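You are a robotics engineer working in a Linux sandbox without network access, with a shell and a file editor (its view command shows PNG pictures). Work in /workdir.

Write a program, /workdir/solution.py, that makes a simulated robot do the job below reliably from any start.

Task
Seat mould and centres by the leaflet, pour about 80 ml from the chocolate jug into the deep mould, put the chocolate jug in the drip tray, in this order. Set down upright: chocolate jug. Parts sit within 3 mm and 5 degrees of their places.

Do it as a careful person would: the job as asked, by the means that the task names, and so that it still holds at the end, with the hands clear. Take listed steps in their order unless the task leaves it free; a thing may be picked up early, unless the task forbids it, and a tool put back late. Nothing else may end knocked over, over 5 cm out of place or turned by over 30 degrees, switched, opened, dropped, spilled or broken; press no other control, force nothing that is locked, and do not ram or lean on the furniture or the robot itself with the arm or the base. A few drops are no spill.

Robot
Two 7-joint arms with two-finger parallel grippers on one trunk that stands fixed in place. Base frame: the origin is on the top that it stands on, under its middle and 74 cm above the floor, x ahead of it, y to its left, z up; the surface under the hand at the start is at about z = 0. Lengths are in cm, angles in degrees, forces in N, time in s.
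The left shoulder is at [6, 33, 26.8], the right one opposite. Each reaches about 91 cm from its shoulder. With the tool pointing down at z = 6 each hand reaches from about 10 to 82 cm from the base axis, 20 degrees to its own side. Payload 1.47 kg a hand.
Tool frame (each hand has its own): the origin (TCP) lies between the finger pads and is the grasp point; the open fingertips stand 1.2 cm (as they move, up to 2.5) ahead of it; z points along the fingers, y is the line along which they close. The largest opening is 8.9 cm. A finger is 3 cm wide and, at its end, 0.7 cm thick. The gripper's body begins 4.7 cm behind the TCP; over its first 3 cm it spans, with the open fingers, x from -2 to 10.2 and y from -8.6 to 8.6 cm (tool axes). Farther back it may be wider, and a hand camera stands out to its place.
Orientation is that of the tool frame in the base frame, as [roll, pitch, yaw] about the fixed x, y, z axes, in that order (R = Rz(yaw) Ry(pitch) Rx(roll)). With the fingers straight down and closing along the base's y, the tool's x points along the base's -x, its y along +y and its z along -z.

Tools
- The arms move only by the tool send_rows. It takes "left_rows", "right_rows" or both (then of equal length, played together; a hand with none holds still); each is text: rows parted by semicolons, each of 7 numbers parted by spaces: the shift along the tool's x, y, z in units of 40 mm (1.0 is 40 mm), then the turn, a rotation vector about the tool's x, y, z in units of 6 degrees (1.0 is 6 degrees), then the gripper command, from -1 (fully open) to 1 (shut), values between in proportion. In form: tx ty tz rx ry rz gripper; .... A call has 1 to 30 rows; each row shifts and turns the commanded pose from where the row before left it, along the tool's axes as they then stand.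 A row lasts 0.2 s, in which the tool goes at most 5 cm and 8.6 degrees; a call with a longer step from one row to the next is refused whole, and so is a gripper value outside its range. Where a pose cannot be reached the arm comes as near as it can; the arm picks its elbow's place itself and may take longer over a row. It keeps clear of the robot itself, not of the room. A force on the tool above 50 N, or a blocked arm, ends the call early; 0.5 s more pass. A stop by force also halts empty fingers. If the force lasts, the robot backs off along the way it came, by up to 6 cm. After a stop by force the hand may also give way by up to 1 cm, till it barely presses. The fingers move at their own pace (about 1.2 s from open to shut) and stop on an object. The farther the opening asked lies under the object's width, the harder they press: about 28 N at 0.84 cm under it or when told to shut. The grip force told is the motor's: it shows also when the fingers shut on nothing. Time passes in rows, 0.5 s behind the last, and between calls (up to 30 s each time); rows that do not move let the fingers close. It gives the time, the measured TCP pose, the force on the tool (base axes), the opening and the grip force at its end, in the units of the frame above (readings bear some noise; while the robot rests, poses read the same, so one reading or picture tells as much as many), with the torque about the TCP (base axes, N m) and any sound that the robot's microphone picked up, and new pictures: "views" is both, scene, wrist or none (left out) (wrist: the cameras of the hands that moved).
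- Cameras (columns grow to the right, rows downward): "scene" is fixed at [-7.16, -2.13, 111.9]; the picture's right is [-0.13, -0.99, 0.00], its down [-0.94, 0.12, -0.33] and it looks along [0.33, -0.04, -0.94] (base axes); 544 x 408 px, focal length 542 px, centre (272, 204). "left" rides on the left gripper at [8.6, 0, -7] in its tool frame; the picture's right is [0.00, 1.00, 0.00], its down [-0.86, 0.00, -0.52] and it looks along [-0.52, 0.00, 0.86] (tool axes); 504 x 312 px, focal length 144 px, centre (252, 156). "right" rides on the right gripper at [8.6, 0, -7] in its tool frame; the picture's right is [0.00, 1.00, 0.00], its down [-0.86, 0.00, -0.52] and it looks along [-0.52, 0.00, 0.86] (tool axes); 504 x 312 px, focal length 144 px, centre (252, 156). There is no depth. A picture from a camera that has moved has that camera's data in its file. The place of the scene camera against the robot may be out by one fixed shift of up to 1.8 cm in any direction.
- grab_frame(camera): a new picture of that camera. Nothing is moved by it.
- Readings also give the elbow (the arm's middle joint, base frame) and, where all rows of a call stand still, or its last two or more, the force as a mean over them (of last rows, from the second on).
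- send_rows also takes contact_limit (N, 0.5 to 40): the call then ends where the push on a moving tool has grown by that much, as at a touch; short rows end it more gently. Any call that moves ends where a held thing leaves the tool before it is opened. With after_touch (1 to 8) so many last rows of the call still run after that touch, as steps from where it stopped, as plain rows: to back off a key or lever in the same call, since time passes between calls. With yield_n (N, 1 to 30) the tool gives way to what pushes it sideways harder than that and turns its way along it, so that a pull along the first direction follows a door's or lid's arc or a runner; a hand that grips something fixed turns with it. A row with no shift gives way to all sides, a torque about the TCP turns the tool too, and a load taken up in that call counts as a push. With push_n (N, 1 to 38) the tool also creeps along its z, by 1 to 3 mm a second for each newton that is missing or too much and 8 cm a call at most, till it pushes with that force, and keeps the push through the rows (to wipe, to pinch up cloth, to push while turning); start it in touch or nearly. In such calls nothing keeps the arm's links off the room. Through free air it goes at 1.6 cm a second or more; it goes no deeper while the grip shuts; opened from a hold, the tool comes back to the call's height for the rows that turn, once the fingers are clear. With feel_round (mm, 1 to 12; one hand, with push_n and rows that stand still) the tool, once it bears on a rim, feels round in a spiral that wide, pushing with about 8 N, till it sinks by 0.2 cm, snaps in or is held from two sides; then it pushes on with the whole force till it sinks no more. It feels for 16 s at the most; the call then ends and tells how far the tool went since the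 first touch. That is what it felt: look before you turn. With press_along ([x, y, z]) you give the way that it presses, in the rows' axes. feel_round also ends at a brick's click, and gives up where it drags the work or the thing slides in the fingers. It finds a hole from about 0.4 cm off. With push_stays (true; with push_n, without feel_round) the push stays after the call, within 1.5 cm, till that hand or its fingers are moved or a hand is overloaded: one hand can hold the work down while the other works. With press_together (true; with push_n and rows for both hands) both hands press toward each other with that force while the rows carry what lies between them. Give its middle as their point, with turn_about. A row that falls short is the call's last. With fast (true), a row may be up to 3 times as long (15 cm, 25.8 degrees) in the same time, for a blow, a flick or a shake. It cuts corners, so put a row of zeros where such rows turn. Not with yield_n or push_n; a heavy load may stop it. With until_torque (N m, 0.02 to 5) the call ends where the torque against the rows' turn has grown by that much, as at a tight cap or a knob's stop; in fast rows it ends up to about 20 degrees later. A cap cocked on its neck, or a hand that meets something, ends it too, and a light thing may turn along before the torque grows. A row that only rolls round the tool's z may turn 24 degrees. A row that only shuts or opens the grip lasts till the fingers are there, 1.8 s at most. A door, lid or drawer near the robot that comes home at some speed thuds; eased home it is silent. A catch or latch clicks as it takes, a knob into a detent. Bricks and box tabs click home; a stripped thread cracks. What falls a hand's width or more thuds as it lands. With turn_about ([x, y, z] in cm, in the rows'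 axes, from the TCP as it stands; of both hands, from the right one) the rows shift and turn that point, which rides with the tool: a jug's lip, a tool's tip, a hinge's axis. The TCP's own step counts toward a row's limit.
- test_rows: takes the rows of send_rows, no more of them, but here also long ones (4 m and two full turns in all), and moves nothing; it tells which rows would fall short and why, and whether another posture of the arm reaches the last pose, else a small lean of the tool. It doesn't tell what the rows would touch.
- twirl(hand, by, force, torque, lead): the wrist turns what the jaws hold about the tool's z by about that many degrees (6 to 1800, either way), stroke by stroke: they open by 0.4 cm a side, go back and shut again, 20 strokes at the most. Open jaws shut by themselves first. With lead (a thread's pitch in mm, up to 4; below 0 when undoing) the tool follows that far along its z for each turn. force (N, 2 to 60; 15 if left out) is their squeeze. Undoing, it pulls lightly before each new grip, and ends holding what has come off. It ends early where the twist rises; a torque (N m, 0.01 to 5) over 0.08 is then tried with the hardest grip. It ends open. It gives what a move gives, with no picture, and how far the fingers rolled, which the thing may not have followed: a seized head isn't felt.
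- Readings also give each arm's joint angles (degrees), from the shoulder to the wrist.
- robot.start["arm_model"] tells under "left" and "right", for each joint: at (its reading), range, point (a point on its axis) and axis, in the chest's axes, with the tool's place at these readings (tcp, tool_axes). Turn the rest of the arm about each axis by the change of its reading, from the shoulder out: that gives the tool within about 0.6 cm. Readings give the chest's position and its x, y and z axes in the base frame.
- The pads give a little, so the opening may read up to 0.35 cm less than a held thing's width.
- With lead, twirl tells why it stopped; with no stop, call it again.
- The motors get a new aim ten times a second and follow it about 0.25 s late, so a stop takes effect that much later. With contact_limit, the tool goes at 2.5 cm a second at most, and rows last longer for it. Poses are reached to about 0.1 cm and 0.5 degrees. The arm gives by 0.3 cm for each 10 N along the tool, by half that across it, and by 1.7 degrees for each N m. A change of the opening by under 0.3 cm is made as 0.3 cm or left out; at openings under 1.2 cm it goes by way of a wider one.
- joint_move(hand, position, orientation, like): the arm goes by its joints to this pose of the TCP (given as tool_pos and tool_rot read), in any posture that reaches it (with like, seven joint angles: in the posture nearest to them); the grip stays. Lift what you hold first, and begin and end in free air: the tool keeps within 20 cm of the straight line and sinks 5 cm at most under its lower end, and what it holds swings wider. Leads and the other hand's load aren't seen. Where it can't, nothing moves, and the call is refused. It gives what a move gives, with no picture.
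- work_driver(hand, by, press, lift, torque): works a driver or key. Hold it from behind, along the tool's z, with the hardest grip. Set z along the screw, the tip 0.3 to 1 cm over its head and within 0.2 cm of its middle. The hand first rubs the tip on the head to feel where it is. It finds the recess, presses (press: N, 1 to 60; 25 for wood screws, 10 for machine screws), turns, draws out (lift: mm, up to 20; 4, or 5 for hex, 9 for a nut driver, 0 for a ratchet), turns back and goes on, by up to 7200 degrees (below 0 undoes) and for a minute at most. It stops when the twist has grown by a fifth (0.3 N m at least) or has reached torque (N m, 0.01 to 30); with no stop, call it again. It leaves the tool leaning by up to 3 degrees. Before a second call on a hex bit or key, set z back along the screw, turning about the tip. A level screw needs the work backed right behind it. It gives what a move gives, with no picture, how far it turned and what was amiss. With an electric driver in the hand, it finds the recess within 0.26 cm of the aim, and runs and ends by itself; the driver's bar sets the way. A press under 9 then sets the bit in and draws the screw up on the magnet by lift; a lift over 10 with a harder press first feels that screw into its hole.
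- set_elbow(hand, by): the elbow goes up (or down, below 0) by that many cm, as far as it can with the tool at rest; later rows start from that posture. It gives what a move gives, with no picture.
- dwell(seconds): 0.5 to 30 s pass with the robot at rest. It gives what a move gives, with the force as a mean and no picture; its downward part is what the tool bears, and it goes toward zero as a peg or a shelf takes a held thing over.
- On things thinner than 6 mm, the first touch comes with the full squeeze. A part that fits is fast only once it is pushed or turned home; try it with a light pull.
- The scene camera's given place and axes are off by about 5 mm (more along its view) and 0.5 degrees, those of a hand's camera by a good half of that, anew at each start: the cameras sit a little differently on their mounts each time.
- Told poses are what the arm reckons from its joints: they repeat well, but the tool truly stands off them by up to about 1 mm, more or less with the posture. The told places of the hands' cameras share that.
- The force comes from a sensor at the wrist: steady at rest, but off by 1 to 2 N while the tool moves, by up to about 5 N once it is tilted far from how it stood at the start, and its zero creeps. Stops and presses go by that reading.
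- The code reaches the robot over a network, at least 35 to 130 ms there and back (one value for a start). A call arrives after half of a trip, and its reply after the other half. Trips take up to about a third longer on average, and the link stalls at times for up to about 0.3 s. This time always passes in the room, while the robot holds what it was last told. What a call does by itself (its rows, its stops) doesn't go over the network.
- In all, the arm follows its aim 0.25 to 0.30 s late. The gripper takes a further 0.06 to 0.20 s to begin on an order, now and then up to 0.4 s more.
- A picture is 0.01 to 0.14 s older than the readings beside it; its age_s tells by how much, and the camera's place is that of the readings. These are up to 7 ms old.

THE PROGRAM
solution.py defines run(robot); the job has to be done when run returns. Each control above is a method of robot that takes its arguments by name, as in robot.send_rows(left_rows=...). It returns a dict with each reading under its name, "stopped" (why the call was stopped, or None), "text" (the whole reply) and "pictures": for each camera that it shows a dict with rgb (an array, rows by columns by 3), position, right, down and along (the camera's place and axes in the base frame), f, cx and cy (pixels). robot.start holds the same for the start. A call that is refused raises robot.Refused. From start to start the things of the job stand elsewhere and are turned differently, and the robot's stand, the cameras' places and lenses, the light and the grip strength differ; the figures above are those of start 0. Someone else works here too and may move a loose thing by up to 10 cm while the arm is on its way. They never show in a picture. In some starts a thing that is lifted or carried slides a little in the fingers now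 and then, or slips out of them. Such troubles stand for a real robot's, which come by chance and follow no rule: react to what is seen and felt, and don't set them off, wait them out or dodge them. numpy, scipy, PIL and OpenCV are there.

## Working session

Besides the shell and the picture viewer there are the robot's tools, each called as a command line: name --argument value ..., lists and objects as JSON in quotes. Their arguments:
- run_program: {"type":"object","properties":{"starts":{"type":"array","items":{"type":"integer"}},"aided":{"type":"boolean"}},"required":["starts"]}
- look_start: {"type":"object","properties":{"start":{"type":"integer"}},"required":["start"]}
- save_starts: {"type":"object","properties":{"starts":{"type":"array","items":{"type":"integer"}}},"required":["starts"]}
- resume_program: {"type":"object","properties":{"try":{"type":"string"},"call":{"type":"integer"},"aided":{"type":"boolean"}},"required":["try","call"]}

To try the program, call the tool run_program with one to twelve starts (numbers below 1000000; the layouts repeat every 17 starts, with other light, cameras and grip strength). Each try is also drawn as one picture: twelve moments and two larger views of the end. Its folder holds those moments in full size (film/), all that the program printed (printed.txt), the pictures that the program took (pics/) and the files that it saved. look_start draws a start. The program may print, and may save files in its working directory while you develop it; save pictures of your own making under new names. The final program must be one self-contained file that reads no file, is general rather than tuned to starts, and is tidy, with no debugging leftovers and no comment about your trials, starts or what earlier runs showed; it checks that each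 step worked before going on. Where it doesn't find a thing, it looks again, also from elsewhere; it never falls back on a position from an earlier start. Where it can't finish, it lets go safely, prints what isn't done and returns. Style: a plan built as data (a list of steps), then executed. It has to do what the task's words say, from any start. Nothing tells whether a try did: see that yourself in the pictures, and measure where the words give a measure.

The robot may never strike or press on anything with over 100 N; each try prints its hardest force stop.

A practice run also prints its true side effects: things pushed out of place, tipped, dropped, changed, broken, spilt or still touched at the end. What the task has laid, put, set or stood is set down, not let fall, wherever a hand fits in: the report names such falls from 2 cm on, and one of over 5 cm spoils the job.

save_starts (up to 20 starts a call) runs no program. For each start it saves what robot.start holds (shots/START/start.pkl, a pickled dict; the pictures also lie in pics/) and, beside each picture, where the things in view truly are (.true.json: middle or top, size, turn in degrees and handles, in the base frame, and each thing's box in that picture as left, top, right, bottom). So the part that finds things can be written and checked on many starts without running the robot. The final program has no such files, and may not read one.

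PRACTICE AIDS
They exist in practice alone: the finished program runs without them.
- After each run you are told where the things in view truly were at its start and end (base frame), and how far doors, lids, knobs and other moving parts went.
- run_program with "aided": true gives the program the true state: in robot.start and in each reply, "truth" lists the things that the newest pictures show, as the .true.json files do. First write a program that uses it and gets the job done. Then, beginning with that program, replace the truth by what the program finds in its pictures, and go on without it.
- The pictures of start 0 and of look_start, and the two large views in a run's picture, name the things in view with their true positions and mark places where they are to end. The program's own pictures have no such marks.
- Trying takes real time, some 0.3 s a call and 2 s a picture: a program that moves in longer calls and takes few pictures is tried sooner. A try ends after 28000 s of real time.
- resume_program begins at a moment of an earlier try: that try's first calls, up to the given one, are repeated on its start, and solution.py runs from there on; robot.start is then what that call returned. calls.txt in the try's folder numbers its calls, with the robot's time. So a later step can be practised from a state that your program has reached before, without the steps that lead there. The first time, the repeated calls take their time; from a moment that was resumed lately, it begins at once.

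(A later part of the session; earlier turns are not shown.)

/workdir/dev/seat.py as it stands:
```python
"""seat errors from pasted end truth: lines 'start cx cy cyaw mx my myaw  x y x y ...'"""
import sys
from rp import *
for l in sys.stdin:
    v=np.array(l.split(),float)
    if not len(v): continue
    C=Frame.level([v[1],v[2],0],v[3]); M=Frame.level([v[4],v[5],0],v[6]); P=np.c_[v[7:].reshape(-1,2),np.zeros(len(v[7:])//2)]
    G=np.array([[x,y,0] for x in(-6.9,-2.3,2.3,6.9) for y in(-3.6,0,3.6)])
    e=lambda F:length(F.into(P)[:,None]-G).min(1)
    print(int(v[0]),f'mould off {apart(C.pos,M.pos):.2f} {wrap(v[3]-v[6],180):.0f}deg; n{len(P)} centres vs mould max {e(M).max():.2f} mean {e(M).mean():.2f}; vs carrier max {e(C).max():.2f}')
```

```bash
cd /workdir; ./py dev/seat.py <<'EOF'
999983 28.2 4.2 169 28.1 4.2 -11 35.6 6.3 22.1 9.0 26.6 8.1 31.1 7.3 21.4 5.4 34.9 2.7 25.3 1.1 29.7 0.2 34.1 -0.8 20.7 2.1
5062 41.1 8.4 -88 41.1 8.5 -88 44.9 1.7 44.5 15.5 44.7 10.9 44.7 6.3 40.9 15.3 41.0 10.8 41.4 1.6 37.5 10.6 37.8 1.6 37.3 15.2
5063 26.2 -2.3 7 26.2 -2.3 7 32.7 2.1 19.0 0.5 23.5 1.0 28.1 1.4 33.0 -1.4 23.9 -2.6 28.6 -2.0 19.5 -3.2 24.4 -6.2 28.9 -5.6 33.4 -5.0 19.9 -6.7
5064 21.8 -6.8 -161 21.8 -6.7 19 14.3 -5.5 18.5 -4.0 15.4 -8.9 19.8 -7.4 16.6 -12.3 28.4 -4.5 20.9 -10.8 25.2 -9.4 29.5 -8.0 24.1 -6.1
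5065 28.1 -4.0 4 28.1 -4.1 4 34.6 0.0 21.0 -1.0 25.5 -0.7 30.1 -0.4 34.8 -3.6 25.9 -4.2 30.5 -4.0 21.3 -4.6 26.2 -7.8 30.6 -7.6 35.1 -7.2 21.6 -8.2
5066 20.7 -8.2 9 20.7 -8.2 9 26.9 -3.5 13.4 -5.9 17.8 -5.1 22.4 -4.3 13.9 -9.3 18.4 -8.6 14.4 -12.9 27.5 -7.1 19.0 -12.1 23.5 -11.5 28.1 -10.7 22.9 -7.9
5067 27.8 -8.6 170 27.9 -8.5 -10 35.1 -6.2 21.8 -3.9 26.3 -4.7 30.7 -5.4 21.2 -7.4 25.6 -8.2 30.2 -8.9 34.6 -9.8 25.0 -11.7 29.6 -12.5 34.0 -13.2 20.5 -11.0
5068 27.9 4.9 144 27.9 4.8 -36 35.5 3.7 24.4 11.7 22.2 8.7 31.9 6.4 28.1 9.0 26.1 6.1 29.9 3.5 33.5 0.8 23.9 3.3 27.6 0.6 31.4 -2.0 20.3 5.9
5069 29.5 -1.2 95 29.6 -1.2 -85 33.8 -7.7 33.3 -3.2
5070 41.8 2.7 -107 41.9 2.7 -107 43.3 -5.0 47.3 8.2 45.9 3.8 44.7 -0.6 44.0 9.2 41.2 0.5 42.5 4.8 39.8 -4.0 39.1 5.9 37.7 1.5 36.4 -2.9 40.5 10.3
5071 48.0 -14.9 -15 48.1 -14.8 -15 40.4 -16.5 53.8 -20.0 49.3 -18.8 44.9 -17.7 54.6 -16.5 50.2 -15.4 45.9 -14.2 46.8 -10.8 51.2 -12.0 41.5 -13.0 42.3 -9.5 55.8 -13.1
5072 25.6 -9.4 163 25.6 -9.5 -16 33.2 -7.9 20.1 -4.1 24.4 -5.4 28.7 -6.6 19.1 -7.5 23.4 -8.8 27.7 -10.1 32.2 -11.4 22.4 -12.2 26.7 -13.5 31.1 -14.7 18.0 -10.9
EOF
./py dev/own4.py $(cd runs; ls -d 066_start*)
```

```text
999983 mould off 0.10 0deg; n10 centres vs mould max 0.19 mean 0.12; vs carrier max 0.24
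5062 mould off 0.10 0deg; n10 centres vs mould max 0.13 mean 0.08; vs carrier max 0.23
5063 mould off 0.00 0deg; n12 centres vs mould max 0.16 mean 0.09; vs carrier max 0.16
5064 mould off 0.10 0deg; n10 centres vs mould max 0.20 mean 0.14; vs carrier max 0.24
5065 mould off 0.10 0deg; n12 centres vs mould max 0.18 mean 0.11; vs carrier max 0.20
5066 mould off 0.00 0deg; n12 centres vs mould max 0.19 mean 0.07; vs carrier max 0.19
5067 mould off 0.14 0deg; n12 centres vs mould max 0.23 mean 0.12; vs carrier max 0.20
5068 mould off 0.10 0deg; n12 centres vs mould max 0.20 mean 0.10; vs carrier max 0.28
5069 mould off 0.10 0deg; n2 centres vs mould max 0.09 mean 0.08; vs carrier max 0.13
5070 mould off 0.10 0deg; n12 centres vs mould max 0.13 mean 0.08; vs carrier max 0.21
5071 mould off 0.14 0deg; n12 centres vs mould max 0.19 mean 0.09; vs carrier max 0.23
5072 mould off 0.10 -1deg; n12 centres vs mould max 0.21 mean 0.11; vs carrier max 0.17
066_start5062 ['395_left', '405_left'] mould max 0.13 carrier max 0.17 differ 0.06
066_start5063 ['493_left', '503_left'] mould max 0.14 carrier max 0.14 differ 0.08
066_start5064 ['455_left', '469_left'] mould max 0.25 carrier max 0.17 differ 0.07
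066_start5065 ['419_left', '489_right'] mould max 0.21 carrier max 0.19 differ 0.03
066_start5066 ['499_left', '511_left'] mould max 0.12 carrier max 0.22 differ 0.09
066_start5067 ['420_left', '431_left'] mould max 0.26 carrier max 0.21 differ 0.05
066_start5068 ['449_left', '457_left'] mould max 0.18 carrier max 0.19 differ 0.03
066_start5069 ['527_left', '537_left'] mould max 0.12 carrier max 0.17 differ 0.08
066_start5070 ['386_left', '396_left'] mould max 0.13 carrier max 0.19 differ 0.06
066_start5071 ['379_right', '390_right'] mould max 0.19 carrier max 0.16 differ 0.06
066_start5072 ['500_left', '510_left'] mould max 0.15 carrier max 0.21 differ 0.05
066_start999983 ['439_left', '448_left'] mould max 0.19 carrier max 0.19 differ 0.07
```

View /tmp/m.png

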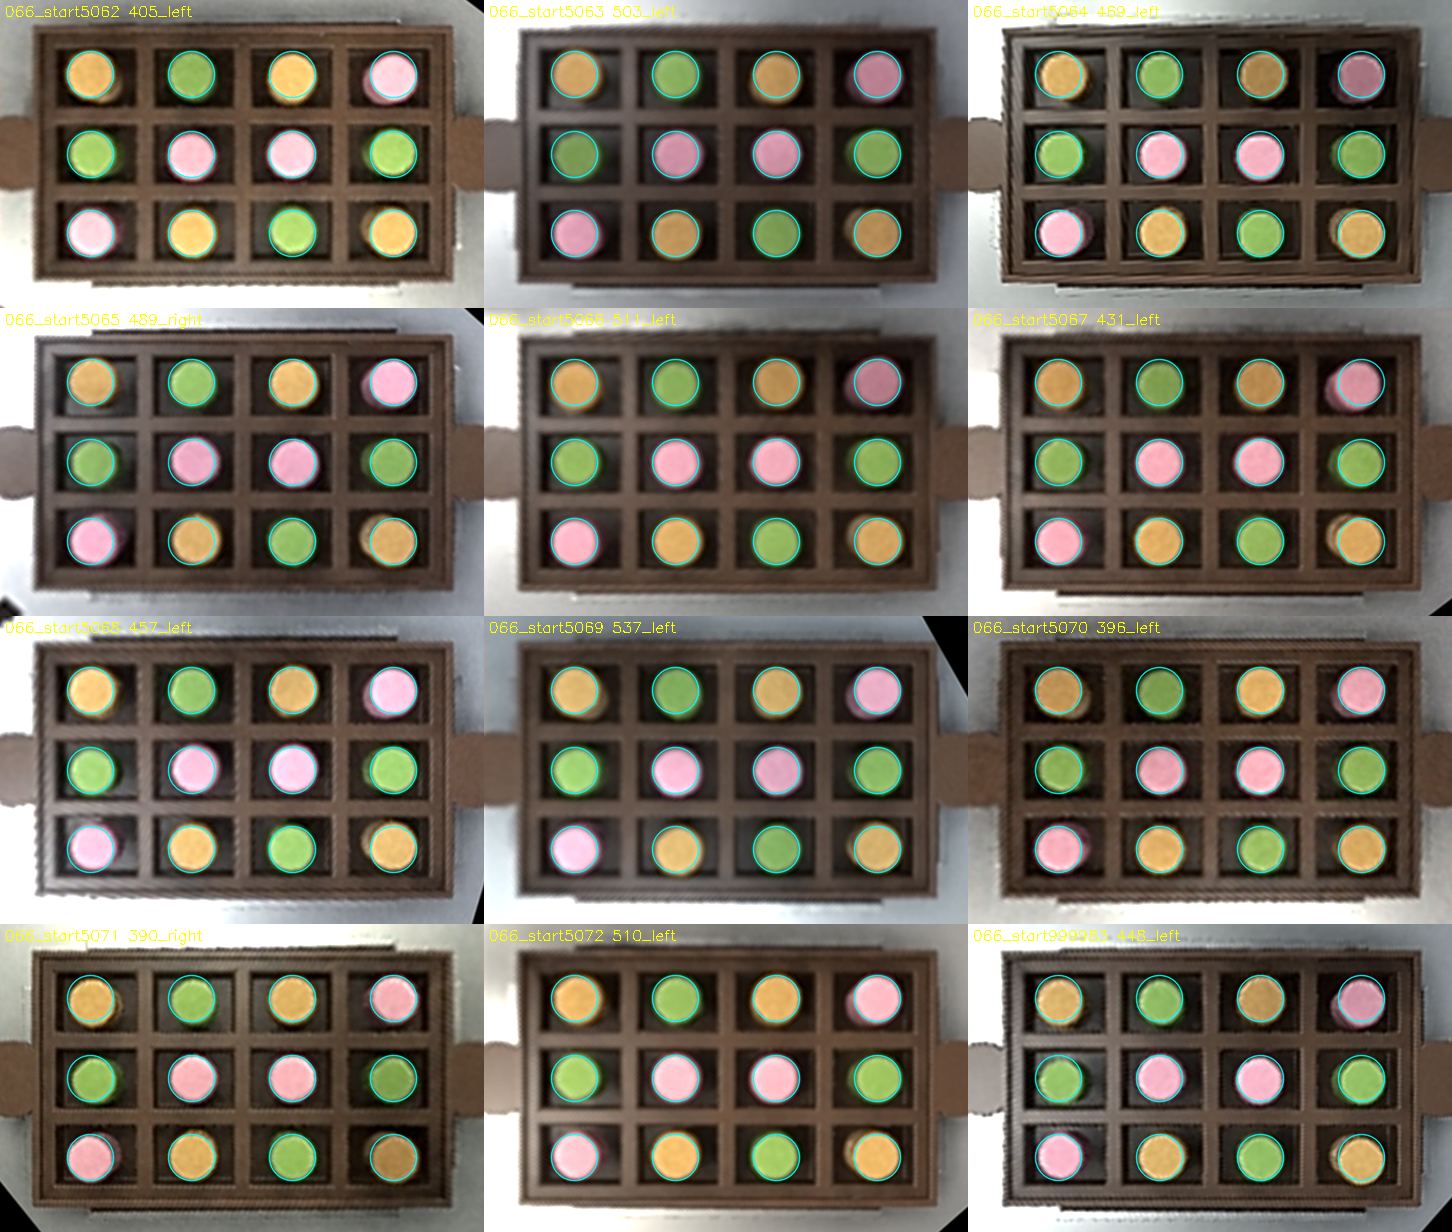

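View /workdir/runs/066_start5069/film.png

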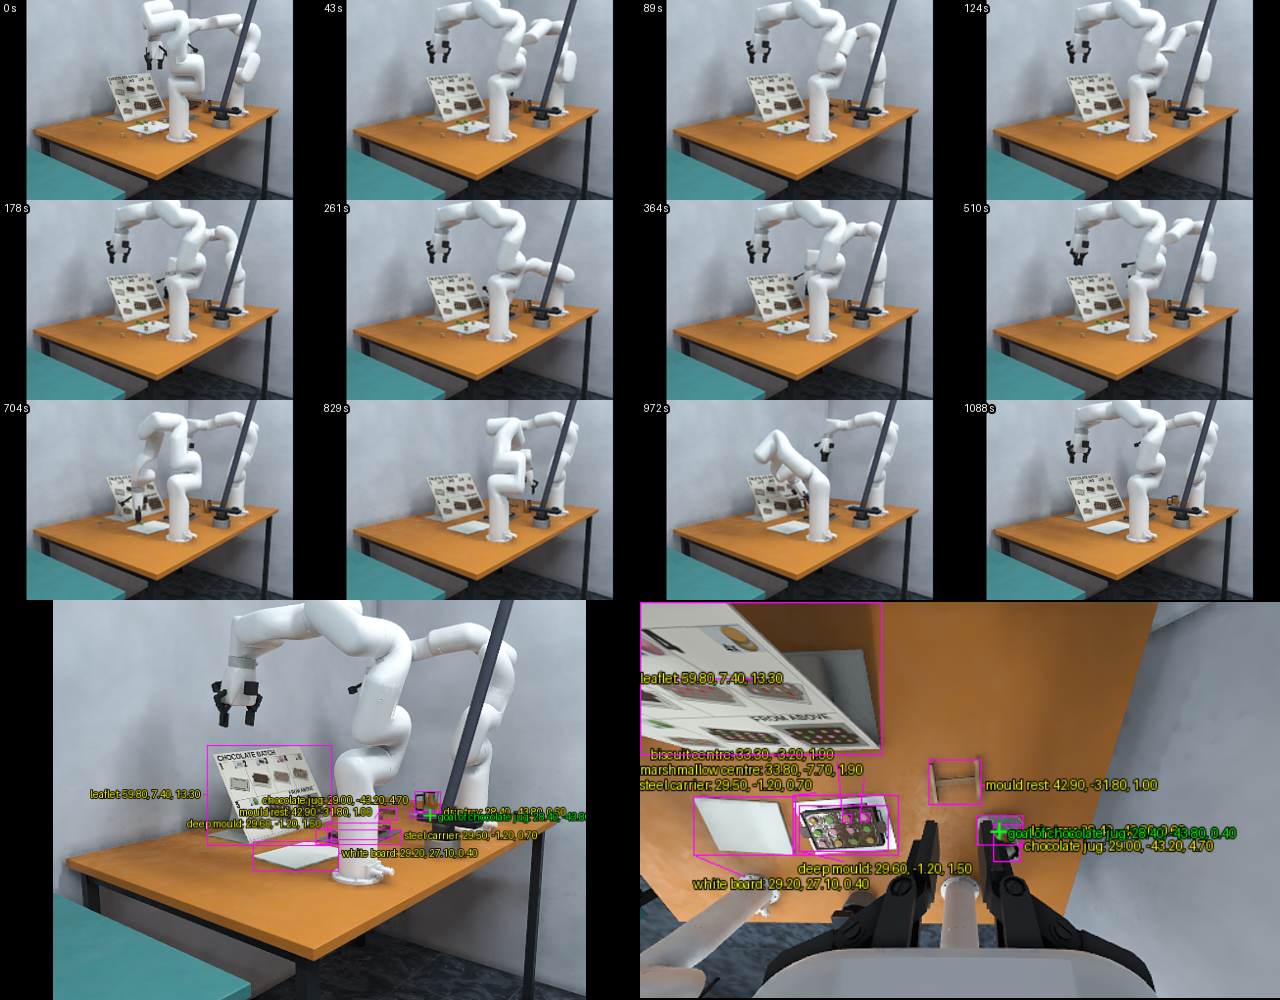

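run_program --starts '[5073,5074,5075,5076,5077,5078,271828,314159,577215,918273]'

```text
start 5073: the program ran to its end; ended at 1149 s after 739 calls; force stops 0; side effects: chocolate jug was dropped, not set down; picture: runs/067_start5073/film.png
truly, at the start (base frame, cm): steel carrier middle [32.6, -0.7, 0.7], turned -75.0 degrees; deep mould middle [45.8, -30.9, 3.0], turned -86.0 degrees; marshmallow centre middle [25.7, 35.3, 1.8], turned 129.0 degrees; biscuit centre middle [33.7, 40.7, 1.8], turned -173.0 degrees; marzipan centre middle [55.1, 39.0, 1.0], turned 115.0 degrees; biscuit centre middle [36.6, 31.2, 1.8], turned 86.0 degrees; marzipan centre middle [41.0, 34.2, 1.8], turned 9.0 degrees; marshmallow centre middle [27.4, 29.5, 1.8], turned 47.0 degrees; marshmallow centre middle [30.3, 24.9, 1.8], turned -164.0 degrees; marzipan centre middle [53.8, 27.1, 1.0], turned -1.0 degrees; biscuit centre middle [42.5, 27.0, 1.8], turned 105.0 degrees; marzipan centre middle [51.8, 11.8, 1.0], turned -87.0 degrees; biscuit centre middle [38.9, 22.9, 1.8], turned -60.0 degrees; marshmallow centre middle [30.7, 15.8, 1.0], turned -55.0 degrees; chocolate jug middle [31.2, -23.3, 4.3], turned 82.0 degrees; drip tray top [22.4, -39.6, 0.4], turned -56.0 degrees
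truly, at the end (base frame, cm): steel carrier middle [32.6, -0.7, 0.7], turned -75.0 degrees; deep mould middle [32.5, -0.6, 1.5], turned -74.0 degrees; marshmallow centre middle [31.9, 1.6, 1.9], turned 115.0 degrees; biscuit centre middle [34.1, 7.0, 1.9], turned 127.0 degrees; marzipan centre middle [35.3, 2.6, 1.9], turned 55.0 degrees; biscuit centre middle [36.7, -1.9, 1.9], turned 41.0 degrees; marzipan centre middle [30.6, 6.0, 1.9], turned -37.0 degrees; marshmallow centre middle [33.1, -2.8, 1.9], turned 16.0 degrees; marshmallow centre middle [27.3, 5.1, 1.9], turned -180.0 degrees; marzipan centre middle [34.4, -7.2, 1.9], turned -45.0 degrees; biscuit centre middle [28.4, 0.6, 1.9], turned 60.0 degrees; marzipan centre middle [29.8, -3.8, 1.9], turned -117.0 degrees; biscuit centre middle [30.9, -8.2, 1.9], turned -76.0 degrees; marshmallow centre middle [37.9, -6.3, 1.9], turned -28.0 degrees; chocolate jug middle [38.6, 12.1, 3.1], turned 101.0 degrees; drip tray top [22.4, -39.6, 0.4], turned -56.0 degrees
seat a marshmallow centre in row 1, place 4: the marshmallow is not in the right hand
seat a marzipan centre in row 3, place 3: the left arm was stopped: stopped in row 1 (left hand): the held thing left the tool; the commanded pose is now the measured one
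check the amount and top it up if need be: the tray cannot be made out
check the amount and top it up if need be: the tray cannot be made out
check the amount and top it up if need be: the tray cannot be made out
check the amount and top it up if need be: the picture does not show that enough has run out of the jug
check the amount and top it up if need be: the jug cannot be made out
check the amount and top it up if need be: the jug cannot be made out
Not done: check the amount and top it up if need be; check that the jug is in the drip tray

start 5074: the program ran to its end; ended at 900 s after 569 calls; force stops 0; side effects: none; picture: runs/067_start5074/film.png
truly, at the start (base frame, cm): steel carrier middle [50.8, -1.1, 0.7], turned -110.0 degrees; deep mould middle [79.9, 11.4, 3.0], turned -5.0 degrees; marshmallow centre middle [8.8, -3.0, 1.3], turned -146.0 degrees; marzipan centre middle [13.0, 17.8, 1.0], turned 89.0 degrees; biscuit centre middle [17.1, 4.4, 1.8], turned -28.0 degrees; marzipan centre middle [24.2, 25.0, 1.0], turned 109.0 degrees; marshmallow centre middle [17.5, -12.7, 1.0], turned 77.0 degrees; marshmallow centre middle [23.6, -0.2, 1.8], turned 0.0 degrees; marzipan centre middle [21.4, 17.2, 1.0], turned -101.0 degrees; biscuit centre middle [21.0, 4.7, 1.8], turned -86.0 degrees; marzipan centre middle [28.9, 7.8, 1.8], turned 46.0 degrees; biscuit centre middle [33.8, 9.9, 1.0], turned 33.0 degrees; marshmallow centre middle [29.1, -10.7, 1.0], turned 99.0 degrees; chocolate jug middle [70.6, -6.1, 4.3], turned 108.0 degrees; drip tray top [90.9, -11.1, 0.4], turned 29.0 degrees; white board middle [21.0, 5.0, 0.4], turned 0.0 degrees
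truly, at the end (base frame, cm): steel carrier middle [50.8, -1.1, 0.7], turned -110.0 degrees; deep mould middle [50.8, -1.2, 1.5], turned -111.0 degrees; marshmallow centre middle [51.8, -8.9, 1.9], turned 165.0 degrees; biscuit centre middle [56.7, 3.9, 1.9], turned -167.0 degrees; marzipan centre middle [55.0, -0.2, 1.9], turned 96.0 degrees; biscuit centre middle [53.4, -4.5, 1.9], turned -73.0 degrees; marzipan centre middle [53.3, 5.3, 1.9], turned 79.0 degrees; marshmallow centre middle [51.6, 1.0, 1.9], turned 122.0 degrees; marshmallow centre middle [50.0, -3.4, 1.9], turned 31.0 degrees; marzipan centre middle [48.4, -7.5, 1.9], turned -147.0 degrees; biscuit centre middle [48.3, 2.4, 1.9], turned -116.0 degrees; marzipan centre middle [46.7, -2.0, 1.9], turned 32.0 degrees; biscuit centre middle [45.2, -6.3, 1.9], turned 19.0 degrees; marshmallow centre middle [49.8, 6.5, 1.9], turned 130.0 degrees; chocolate jug middle [90.2, -11.6, 4.7], turned -13.0 degrees; leaflet middle [62.9, 32.0, 13.3], turned -6.0 degrees
seat a marzipan centre in row 1, place 2: the marzipan centre is not to be seen where it was
stand the jug in the drip tray: the jug has slid in the hand
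About 74 of 94 ml are poured.
All done.

start 5075: the program ran to its end; ended at 692 s after 463 calls; force stops 0; side effects: none; picture: runs/067_start5075/film.png
truly, at the start (base frame, cm): steel carrier middle [28.2, 4.2, 0.7], turned 169.0 degrees; deep mould middle [50.2, -25.6, 3.0], turned -77.0 degrees; marshmallow centre middle [42.4, 49.3, 1.0], turned -44.0 degrees; biscuit centre middle [42.2, 44.5, 1.8], turned 74.0 degrees; marzipan centre middle [59.4, 40.0, 1.0], turned 2.0 degrees; biscuit centre middle [39.9, 38.6, 1.8], turned -3.0 degrees; marzipan centre middle [46.7, 37.6, 1.8], turned -66.0 degrees; marshmallow centre middle [34.8, 36.6, 1.8], turned -90.0 degrees; marshmallow centre middle [34.8, 31.4, 1.8], turned -90.0 degrees; marzipan centre middle [57.5, 28.7, 1.0], turned -130.0 degrees; biscuit centre middle [40.0, 31.4, 1.8], turned -90.0 degrees; marzipan centre middle [58.1, 10.9, 1.0], turned 155.0 degrees; biscuit centre middle [48.9, 11.5, 1.0], turned 134.0 degrees; marshmallow centre middle [34.2, 24.9, 1.8], turned -16.0 degrees; chocolate jug middle [27.6, -20.6, 4.3], turned -1.0 degrees; drip tray top [27.6, -37.4, 0.4], turned -56.0 degrees
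truly, at the end (base frame, cm): steel carrier middle [28.2, 4.2, 0.7], turned 169.0 degrees; deep mould middle [28.2, 4.2, 1.5], turned -11.0 degrees; marshmallow centre middle [35.7, 6.4, 1.9], turned -134.0 degrees; biscuit centre middle [22.2, 9.1, 1.9], turned 0.0 degrees; marzipan centre middle [26.7, 8.1, 1.9], turned -58.0 degrees; biscuit centre middle [31.2, 7.3, 1.9], turned -63.0 degrees; marshmallow centre middle [26.0, 4.7, 1.9], turned -152.0 degrees; marshmallow centre middle [30.5, 3.7, 1.9], turned -104.0 degrees; marzipan centre middle [35.0, 2.8, 1.9], turned -175.0 degrees; biscuit centre middle [25.3, 1.0, 1.9], turned -151.0 degrees; marzipan centre middle [29.8, 0.2, 1.9], turned 110.0 degrees; biscuit centre middle [34.3, -0.8, 1.9], turned 104.0 degrees; marshmallow centre middle [20.8, 2.0, 1.9], turned -16.0 degrees; chocolate jug middle [28.1, -36.7, 4.7], turned 47.0 degrees; drip tray top [27.6, -37.4, 0.4], turned -56.0 degrees; mould rest middle [50.3, -25.6, 1.0], turned -77.0 degrees
About 76 of 97 ml are poured.
All done.

start 5076: the program ran to its end; ended at 865 s after 542 calls; force stops 0; side effects: none; picture: runs/067_start5076/film.png
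truly, at the start (base frame, cm): steel carrier middle [30.2, 7.7, 0.7], turned -87.0 degrees; deep mould middle [41.5, -31.1, 3.0], turned -92.0 degrees; marshmallow centre middle [21.1, 48.7, 1.0], turned 27.0 degrees; biscuit centre middle [37.5, 52.9, 1.0], turned -112.0 degrees; marzipan centre middle [39.6, 47.3, 1.0], turned 0.0 degrees; biscuit centre middle [35.4, 36.7, 1.8], turned -92.0 degrees; marzipan centre middle [40.6, 36.5, 1.8], turned -92.0 degrees; marshmallow centre middle [16.2, 28.4, 1.0], turned 77.0 degrees; marshmallow centre middle [20.4, 34.6, 1.0], turned 39.0 degrees; marzipan centre middle [43.4, 32.1, 1.8], turned 24.0 degrees; biscuit centre middle [32.4, 31.1, 1.8], turned 38.0 degrees; marzipan centre middle [40.1, 27.6, 1.8], turned -162.0 degrees; biscuit centre middle [32.2, 25.0, 1.8], turned -159.0 degrees; marshmallow centre middle [16.8, 23.8, 1.0], turned 47.0 degrees; chocolate jug middle [23.0, -18.2, 4.3], turned -90.0 degrees; drip tray top [24.9, -35.6, 0.4], turned -87.0 degrees
truly, at the end (base frame, cm): steel carrier middle [30.2, 7.7, 0.7], turned -87.0 degrees; deep mould middle [30.2, 7.7, 1.5], turned -87.0 degrees; marshmallow centre middle [34.2, 1.1, 1.9], turned -68.0 degrees; biscuit centre middle [33.3, 14.8, 1.9], turned -174.0 degrees; marzipan centre middle [33.6, 10.3, 1.9], turned -157.0 degrees; biscuit centre middle [34.0, 5.6, 1.9], turned -138.0 degrees; marzipan centre middle [29.9, 14.7, 1.9], turned -138.0 degrees; marshmallow centre middle [30.1, 10.1, 1.9], turned 9.0 degrees; marzipan centre middle [30.6, 0.8, 1.9], turned -21.0 degrees; biscuit centre middle [26.5, 9.8, 1.9], turned 38.0 degrees; marzipan centre middle [26.9, 5.2, 1.9], turned 154.0 degrees; biscuit centre middle [27.1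, 0.7, 1.9], turned -177.0 degrees; marshmallow centre middle [26.3, 14.4, 1.9], turned 98.0 degrees; chocolate jug middle [24.8, -34.9, 4.7], turned 105.0 degrees; drip tray top [24.9, -35.6, 0.4], turned -87.0 degrees; mould rest middle [41.5, -31.1, 1.0], turned -92.0 degrees
seat a marshmallow centre in row 2, place 2: the marshmallow centre is no longer where it was
seat a marshmallow centre in row 2, place 2: the marshmallow centre is not to be seen where it was
About 85 of 98 ml are poured.
All done.

start 5077: the program ran to its end; ended at 709 s after 477 calls; force stops 0; side effects: none; picture: runs/067_start5077/film.png
truly, at the start (base frame, cm): steel carrier middle [20.7, 3.4, 0.7], turned -5.0 degrees; deep mould middle [41.8, -27.4, 3.0], turned -89.0 degrees; marshmallow centre middle [22.5, 39.6, 1.8], turned -97.0 degrees; biscuit centre middle [29.1, 41.2, 1.8], turned -117.0 degrees; marzipan centre middle [48.7, 43.3, 1.0], turned 4.0 degrees; biscuit centre middle [25.5, 34.5, 1.8], turned -146.0 degrees; marzipan centre middle [33.3, 35.1, 1.8], turned -129.0 degrees; marshmallow centre middle [20.4, 35.1, 1.8], turned -17.0 degrees; marshmallow centre middle [21.3, 29.3, 1.8], turned -97.0 degrees; marzipan centre middle [52.3, 29.3, 1.0], turned 111.0 degrees; biscuit centre middle [26.4, 28.6, 1.8], turned -97.0 degrees; marzipan centre middle [43.1, 30.8, 1.0], turned 162.0 degrees; biscuit centre middle [25.8, 23.5, 1.8], turned -97.0 degrees; marshmallow centre middle [20.6, 24.1, 1.8], turned -97.0 degrees; chocolate jug middle [23.5, -16.6, 4.3], turned 111.0 degrees; drip tray top [20.1, -36.3, 0.4], turned -95.0 degrees
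truly, at the end (base frame, cm): steel carrier middle [20.7, 3.4, 0.7], turned -5.0 degrees; deep mould middle [20.8, 3.4, 1.5], turned -4.0 degrees; marshmallow centre middle [27.9, 6.4, 1.9], turned -160.0 degrees; biscuit centre middle [14.3, 7.6, 1.9], turned 154.0 degrees; marzipan centre middle [18.8, 7.1, 1.9], turned -70.0 degrees; biscuit centre middle [23.2, 6.8, 1.9], turned -146.0 degrees; marzipan centre middle [22.7, -0.4, 1.9], turned 157.0 degrees; marshmallow centre middle [18.5, 3.6, 1.9], turned 30.0 degrees; marshmallow centre middle [23.1, 3.2, 1.9], turned -67.0 degrees; marzipan centre middle [14.0, 3.9, 1.9], turned 50.0 degrees; biscuit centre middle [18.3, 0.0, 1.9], turned -95.0 degrees; marzipan centre middle [27.6, 2.9, 1.9], turned 116.0 degrees; biscuit centre middle [27.4, -0.7, 1.9], turned -112.0 degrees; marshmallow centre middle [13.7, 0.4, 1.9], turned -97.0 degrees; chocolate jug middle [20.6, -35.8, 4.7], turned 41.0 degrees; drip tray top [20.1, -36.3, 0.4], turned -95.0 degrees
seat a marshmallow centre in row 2, place 2: the marshmallow centre is no longer where it was
seat a marshmallow centre in row 2, place 2: the marshmallow centre is not to be seen where it was
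About 88 of 97 ml are poured.
All done.

start 5078: the program ran to its end; ended at 932 s after 582 calls; force stops 0; side effects: none; picture: runs/067_start5078/film.png
truly, at the start (base frame, cm): steel carrier middle [35.7, 7.8, 0.7], turned 2.0 degrees; deep mould middle [48.8, -29.3, 3.0], turned -84.0 degrees; marshmallow centre middle [14.3, 39.8, 1.0], turned 143.0 degrees; biscuit centre middle [39.0, 52.8, 1.0], turned -67.0 degrees; marzipan centre middle [53.4, 40.6, 1.8], turned -99.0 degrees; biscuit centre middle [43.0, 35.2, 1.8], turned -86.0 degrees; marzipan centre middle [47.8, 35.6, 1.8], turned 119.0 degrees; marshmallow centre middle [21.5, 29.1, 1.0], turned -31.0 degrees; marshmallow centre middle [26.8, 35.9, 1.0], turned -156.0 degrees; marzipan centre middle [48.1, 29.5, 1.8], turned -109.0 degrees; biscuit centre middle [43.1, 31.1, 1.8], turned -109.0 degrees; marzipan centre middle [45.9, 22.6, 1.8], turned 34.0 degrees; biscuit centre middle [41.5, 26.2, 1.8], turned -109.0 degrees; marshmallow centre middle [34.9, 26.8, 1.8], turned 36.0 degrees; chocolate jug middle [23.3, -16.2, 4.3], turned -139.0 degrees; drip tray top [26.3, -34.4, 0.4], turned -129.0 degrees
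truly, at the end (base frame, cm): steel carrier middle [35.7, 7.8, 0.7], turned 2.0 degrees; deep mould middle [35.6, 7.8, 1.5], turned 1.0 degrees; marshmallow centre middle [42.5, 11.5, 1.9], turned -66.0 degrees; biscuit centre middle [28.8, 11.1, 1.9], turned -141.0 degrees; biscuit centre middle [37.9, 11.5, 1.9], turned -131.0 degrees; marzipan centre middle [28.8, 7.6, 1.9], turned 74.0 degrees; marshmallow centre middle [38.0, 7.7, 1.9], turned -62.0 degrees; marzipan centre middle [42.5, 7.9, 1.9], turned -140.0 degrees; biscuit centre middle [33.4, 4.2, 1.9], turned -139.0 degrees; biscuit centre middle [42.6, 4.3, 1.9], turned -139.0 degrees; marshmallow centre middle [29.0, 4.0, 1.9], turned 36.0 degrees; chocolate jug middle [26.2, -33.6, 4.7], turned 103.0 degrees; drip tray top [26.3, -34.4, 0.4], turned -129.0 degrees; mould rest middle [48.9, -29.3, 1.0], turned -84.0 degrees; white board middle [44.0, 33.6, 0.4], turned -109.0 degrees; drip tray middle [26.3, -34.4, 0.6], turned -129.0 degrees
seat a marzipan centre in row 3, place 3: the left arm was stopped: stopped in row 1 (left hand): the held thing left the tool; the commanded pose is now the measured one
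pour 80 ml into the mould: the jug has slid in the hand
About 78 of 98 ml are poured.
All done.

start 271828: the program ran to its end; ended at 908 s after 600 calls; force stops 0; side effects: none; picture: runs/067_start271828/film.png
truly, at the start (base frame, cm): steel carrier middle [21.8, -6.8, 0.7], turned -161.0 degrees; deep mould middle [45.1, -33.0, 3.0], turned -90.0 degrees; marshmallow centre middle [45.2, 36.2, 1.0], turned -173.0 degrees; biscuit centre middle [34.8, 43.1, 1.0], turned -174.0 degrees; marzipan centre middle [54.2, 30.4, 1.8], turned 8.0 degrees; biscuit centre middle [48.2, 24.3, 1.8], turned 103.0 degrees; marzipan centre middle [55.3, 22.5, 1.8], turned 150.0 degrees; marshmallow centre middle [16.5, 30.2, 1.0], turned 26.0 degrees; marshmallow centre middle [25.3, 12.3, 1.0], turned -15.0 degrees; marzipan centre middle [54.5, 18.4, 1.8], turned 108.0 degrees; biscuit centre middle [49.6, 20.2, 1.8], turned -147.0 degrees; marzipan centre middle [53.6, 11.1, 1.8], turned 57.0 degrees; biscuit centre middle [33.7, 11.2, 1.0], turned -146.0 degrees; marshmallow centre middle [23.7, 19.1, 1.0], turned -70.0 degrees; chocolate jug middle [31.3, -25.5, 4.3], turned 106.0 degrees; drip tray top [23.2, -42.2, 0.4], turned -103.0 degrees
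truly, at the end (base frame, cm): steel carrier middle [21.8, -6.8, 0.7], turned -161.0 degrees; deep mould middle [21.7, -6.8, 1.5], turned 18.0 degrees; marshmallow centre middle [27.2, -1.2, 1.9], turned 127.0 degrees; biscuit centre middle [14.1, -5.7, 1.9], turned 82.0 degrees; marzipan centre middle [18.5, -4.1, 1.9], turned -147.0 degrees; biscuit centre middle [22.9, -2.6, 1.9], turned 43.0 degrees; marzipan centre middle [15.3, -9.0, 1.9], turned 48.0 degrees; marshmallow centre middle [19.7, -7.6, 1.9], turned 77.0 degrees; marshmallow centre middle [16.4, -12.4, 1.9], turned -47.0 degrees; marzipan centre middle [28.3, -4.6, 1.9], turned 48.0 degrees; biscuit centre middle [20.8, -10.9, 1.9], turned 154.0 degrees; marzipan centre middle [25.1, -9.5, 1.9], turned -18.0 degrees; biscuit centre middle [29.5, -8.1, 1.9], turned -161.0 degrees; marshmallow centre middle [24.0, -6.1, 1.9], turned -84.0 degrees; chocolate jug middle [22.8, -41.3, 4.7], turned 104.0 degrees; drip tray top [23.2, -42.2, 0.4], turned -103.0 degrees
seat a marshmallow centre in row 1, place 4: the marshmallow centre is no longer where it was
seat a marshmallow centre in row 1, place 4: the marshmallow centre is not to be seen where it was
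About 83 of 94 ml are poured.
All done.

start 314159: the program ran to its end; ended at 782 s after 517 calls; force stops 0; side effects: none; picture: runs/067_start314159/film.png
truly, at the start (base frame, cm): steel carrier middle [28.1, -4.0, 0.7], turned 4.0 degrees; deep mould middle [41.5, -31.9, 3.0], turned -86.0 degrees; marshmallow centre middle [26.2, 43.5, 1.0], turned -171.0 degrees; biscuit centre middle [30.5, 38.3, 1.8], turned -83.0 degrees; marzipan centre middle [36.8, 44.7, 1.0], turned -168.0 degrees; biscuit centre middle [31.1, 33.1, 1.8], turned -83.0 degrees; marzipan centre middle [44.7, 25.9, 1.0], turned 6.0 degrees; marshmallow centre middle [23.1, 29.4, 1.8], turned -100.0 degrees; marshmallow centre middle [28.5, 24.8, 1.8], turned 109.0 degrees; marzipan centre middle [49.5, 24.9, 1.0], turned -153.0 degrees; biscuit centre middle [31.7, 28.0, 1.8], turned -83.0 degrees; marzipan centre middle [40.5, 8.9, 1.0], turned 99.0 degrees; biscuit centre middle [44.4, 3.1, 1.0], turned -147.0 degrees; marshmallow centre middle [33.4, 10.0, 1.0], turned -96.0 degrees; chocolate jug middle [21.5, -23.4, 4.3], turned 59.0 degrees; drip tray top [23.5, -38.7, 0.4], turned -61.0 degrees
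truly, at the end (base frame, cm): steel carrier middle [28.1, -4.0, 0.7], turned 4.0 degrees; deep mould middle [28.0, -4.0, 1.5], turned 4.0 degrees; marshmallow centre middle [34.7, 0.0, 1.9], turned 16.0 degrees; biscuit centre middle [20.9, -1.0, 1.9], turned -147.0 degrees; marzipan centre middle [25.5, -0.6, 1.9], turned -15.0 degrees; biscuit centre middle [30.1, -0.3, 1.9], turned -98.0 degrees; marzipan centre middle [34.9, -3.6, 1.9], turned -39.0 degrees; marshmallow centre middle [25.8, -4.2, 1.9], turned -113.0 degrees; marshmallow centre middle [30.4, -3.8, 1.9], turned 77.0 degrees; marzipan centre middle [21.2, -4.5, 1.9], turned 146.0 degrees; biscuit centre middle [26.1, -7.7, 1.9], turned -98.0 degrees; marzipan centre middle [30.6, -7.4, 1.9], turned 69.0 degrees; biscuit centre middle [35.2, -7.2, 1.9], turned -163.0 degrees; marshmallow centre middle [21.5, -8.2, 1.9], turned -125.0 degrees; chocolate jug middle [23.8, -37.9, 4.7], turned 72.0 degrees; drip tray top [23.5, -38.7, 0.4], turned -61.0 degrees
seat a biscuit centre in row 3, place 4: the biscuit centre is not to be seen where it was
About 75 of 97 ml are poured.
All done.

start 577215: the program ran to its end; ended at 900 s after 580 calls; force stops 0; side effects: none; picture: runs/067_start577215/film.png
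truly, at the start (base frame, cm): steel carrier middle [26.2, -2.4, 0.7], turned 7.0 degrees; deep mould middle [46.1, -28.0, 3.0], turned -99.0 degrees; marshmallow centre middle [38.5, 44.1, 1.0], turned 86.0 degrees; biscuit centre middle [32.2, 36.5, 1.8], turned 81.0 degrees; marzipan centre middle [52.0, 34.0, 1.0], turned 97.0 degrees; biscuit centre middle [34.0, 31.5, 1.8], turned -22.0 degrees; marzipan centre middle [37.2, 29.3, 1.8], turned -89.0 degrees; marshmallow centre middle [23.4, 37.5, 1.0], turned -116.0 degrees; marshmallow centre middle [22.5, 29.2, 1.8], turned 38.0 degrees; marzipan centre middle [47.8, 29.4, 1.0], turned -137.0 degrees; biscuit centre middle [30.7, 23.6, 1.8], turned 42.0 degrees; marzipan centre middle [30.1, 14.8, 1.8], turned 80.0 degrees; biscuit centre middle [23.6, 20.3, 1.8], turned -95.0 degrees; marshmallow centre middle [15.5, 22.9, 1.0], turned 59.0 degrees; chocolate jug middle [24.9, -23.4, 4.3], turned 47.0 degrees; drip tray top [21.5, -42.2, 0.4], turned -62.0 degrees
truly, at the end (base frame, cm): steel carrier middle [26.2, -2.4, 0.7], turned 7.0 degrees; deep mould middle [26.2, -2.3, 1.5], turned 7.0 degrees; marshmallow centre middle [32.7, 2.0, 1.9], turned 11.0 degrees; marzipan centre middle [23.6, 1.0, 1.9], turned 37.0 degrees; biscuit centre middle [28.1, 1.5, 1.9], turned -37.0 degrees; marzipan centre middle [33.1, -1.4, 1.9], turned -105.0 degrees; marshmallow centre middle [24.0, -2.7, 1.9], turned 98.0 degrees; marshmallow centre middle [28.6, -2.1, 1.9], turned 22.0 degrees; biscuit centre middle [24.4, -6.1, 1.9], turned 26.0 degrees; marzipan centre middle [29.0, -5.5, 1.9], turned 67.0 degrees; biscuit centre middle [33.6, -5.0, 1.9], turned -126.0 degrees; marshmallow centre middle [19.9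, -6.7, 1.9], turned -158.0 degrees; chocolate jug middle [22.0, -41.7, 4.7], turned 42.0 degrees; drip tray top [21.5, -42.2, 0.4], turned -62.0 degrees; mould rest middle [46.0, -28.0, 1.0], turned -99.0 degrees; white board middle [29.6, 27.2, 0.4], turned -119.0 degrees
About 84 of 97 ml are poured.
All done.

start 918273: the program ran to its end; ended at 750 s after 482 calls; force stops 0; side effects: none; picture: runs/067_start918273/film.png
truly, at the start (base frame, cm): steel carrier middle [27.8, -8.6, 0.7], turned 170.0 degrees; deep mould middle [48.8, -34.1, 3.0], turned -89.0 degrees; marshmallow centre middle [22.7, 33.8, 1.8], turned -74.0 degrees; biscuit centre middle [27.7, 35.3, 1.8], turned -74.0 degrees; marzipan centre middle [34.6, 43.0, 1.0], turned 10.0 degrees; biscuit centre middle [32.7, 31.0, 1.8], turned -95.0 degrees; marzipan centre middle [60.2, 20.1, 1.0], turned 32.0 degrees; marshmallow centre middle [24.1, 28.8, 1.8], turned -74.0 degrees; marshmallow centre middle [25.5, 23.8, 1.8], turned -74.0 degrees; marzipan centre middle [36.7, 27.7, 1.8], turned 47.0 degrees; biscuit centre middle [31.2, 21.6, 1.8], turned 42.0 degrees; marzipan centre middle [46.3, -1.0, 1.0], turned -177.0 degrees; biscuit centre middle [42.7, 10.5, 1.0], turned 117.0 degrees; marshmallow centre middle [26.2, 16.0, 1.8], turned 142.0 degrees; chocolate jug middle [35.2, -27.1, 4.3], turned -128.0 degrees; drip tray top [27.4, -47.9, 0.4], turned -114.0 degrees
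truly, at the end (base frame, cm): steel carrier middle [27.8, -8.6, 0.7], turned 170.0 degrees; deep mould middle [27.8, -8.5, 1.5], turned -10.0 degrees; marshmallow centre middle [35.1, -6.2, 1.9], turned -119.0 degrees; biscuit centre middle [21.7, -3.8, 1.9], turned -89.0 degrees; marzipan centre middle [26.1, -4.6, 1.9], turned -96.0 degrees; biscuit centre middle [30.6, -5.4, 1.9], turned -110.0 degrees; marzipan centre middle [21.1, -7.5, 1.9], turned -149.0 degrees; marshmallow centre middle [25.6, -8.2, 1.9], turned -88.0 degrees; marshmallow centre middle [30.1, -9.1, 1.9], turned -103.0 degrees; marzipan centre middle [34.4, -9.7, 1.9], turned 4.0 degrees; biscuit centre middle [24.9, -11.7, 1.9], turned 27.0 degrees; marzipan centre middle [29.4, -12.5, 1.9], turned -176.0 degrees; biscuit centre middle [34.0, -13.2, 1.9], turned 104.0 degrees; marshmallow centre middle [20.4, -10.9, 1.9], turned 128.0 degrees; chocolate jug middle [26.9, -48.5, 4.7], turned -125.0 degrees; mould rest middle [48.7, -34.1, 1.0], turned -88.0 degrees
About 85 of 99 ml are poured.
All done.
```

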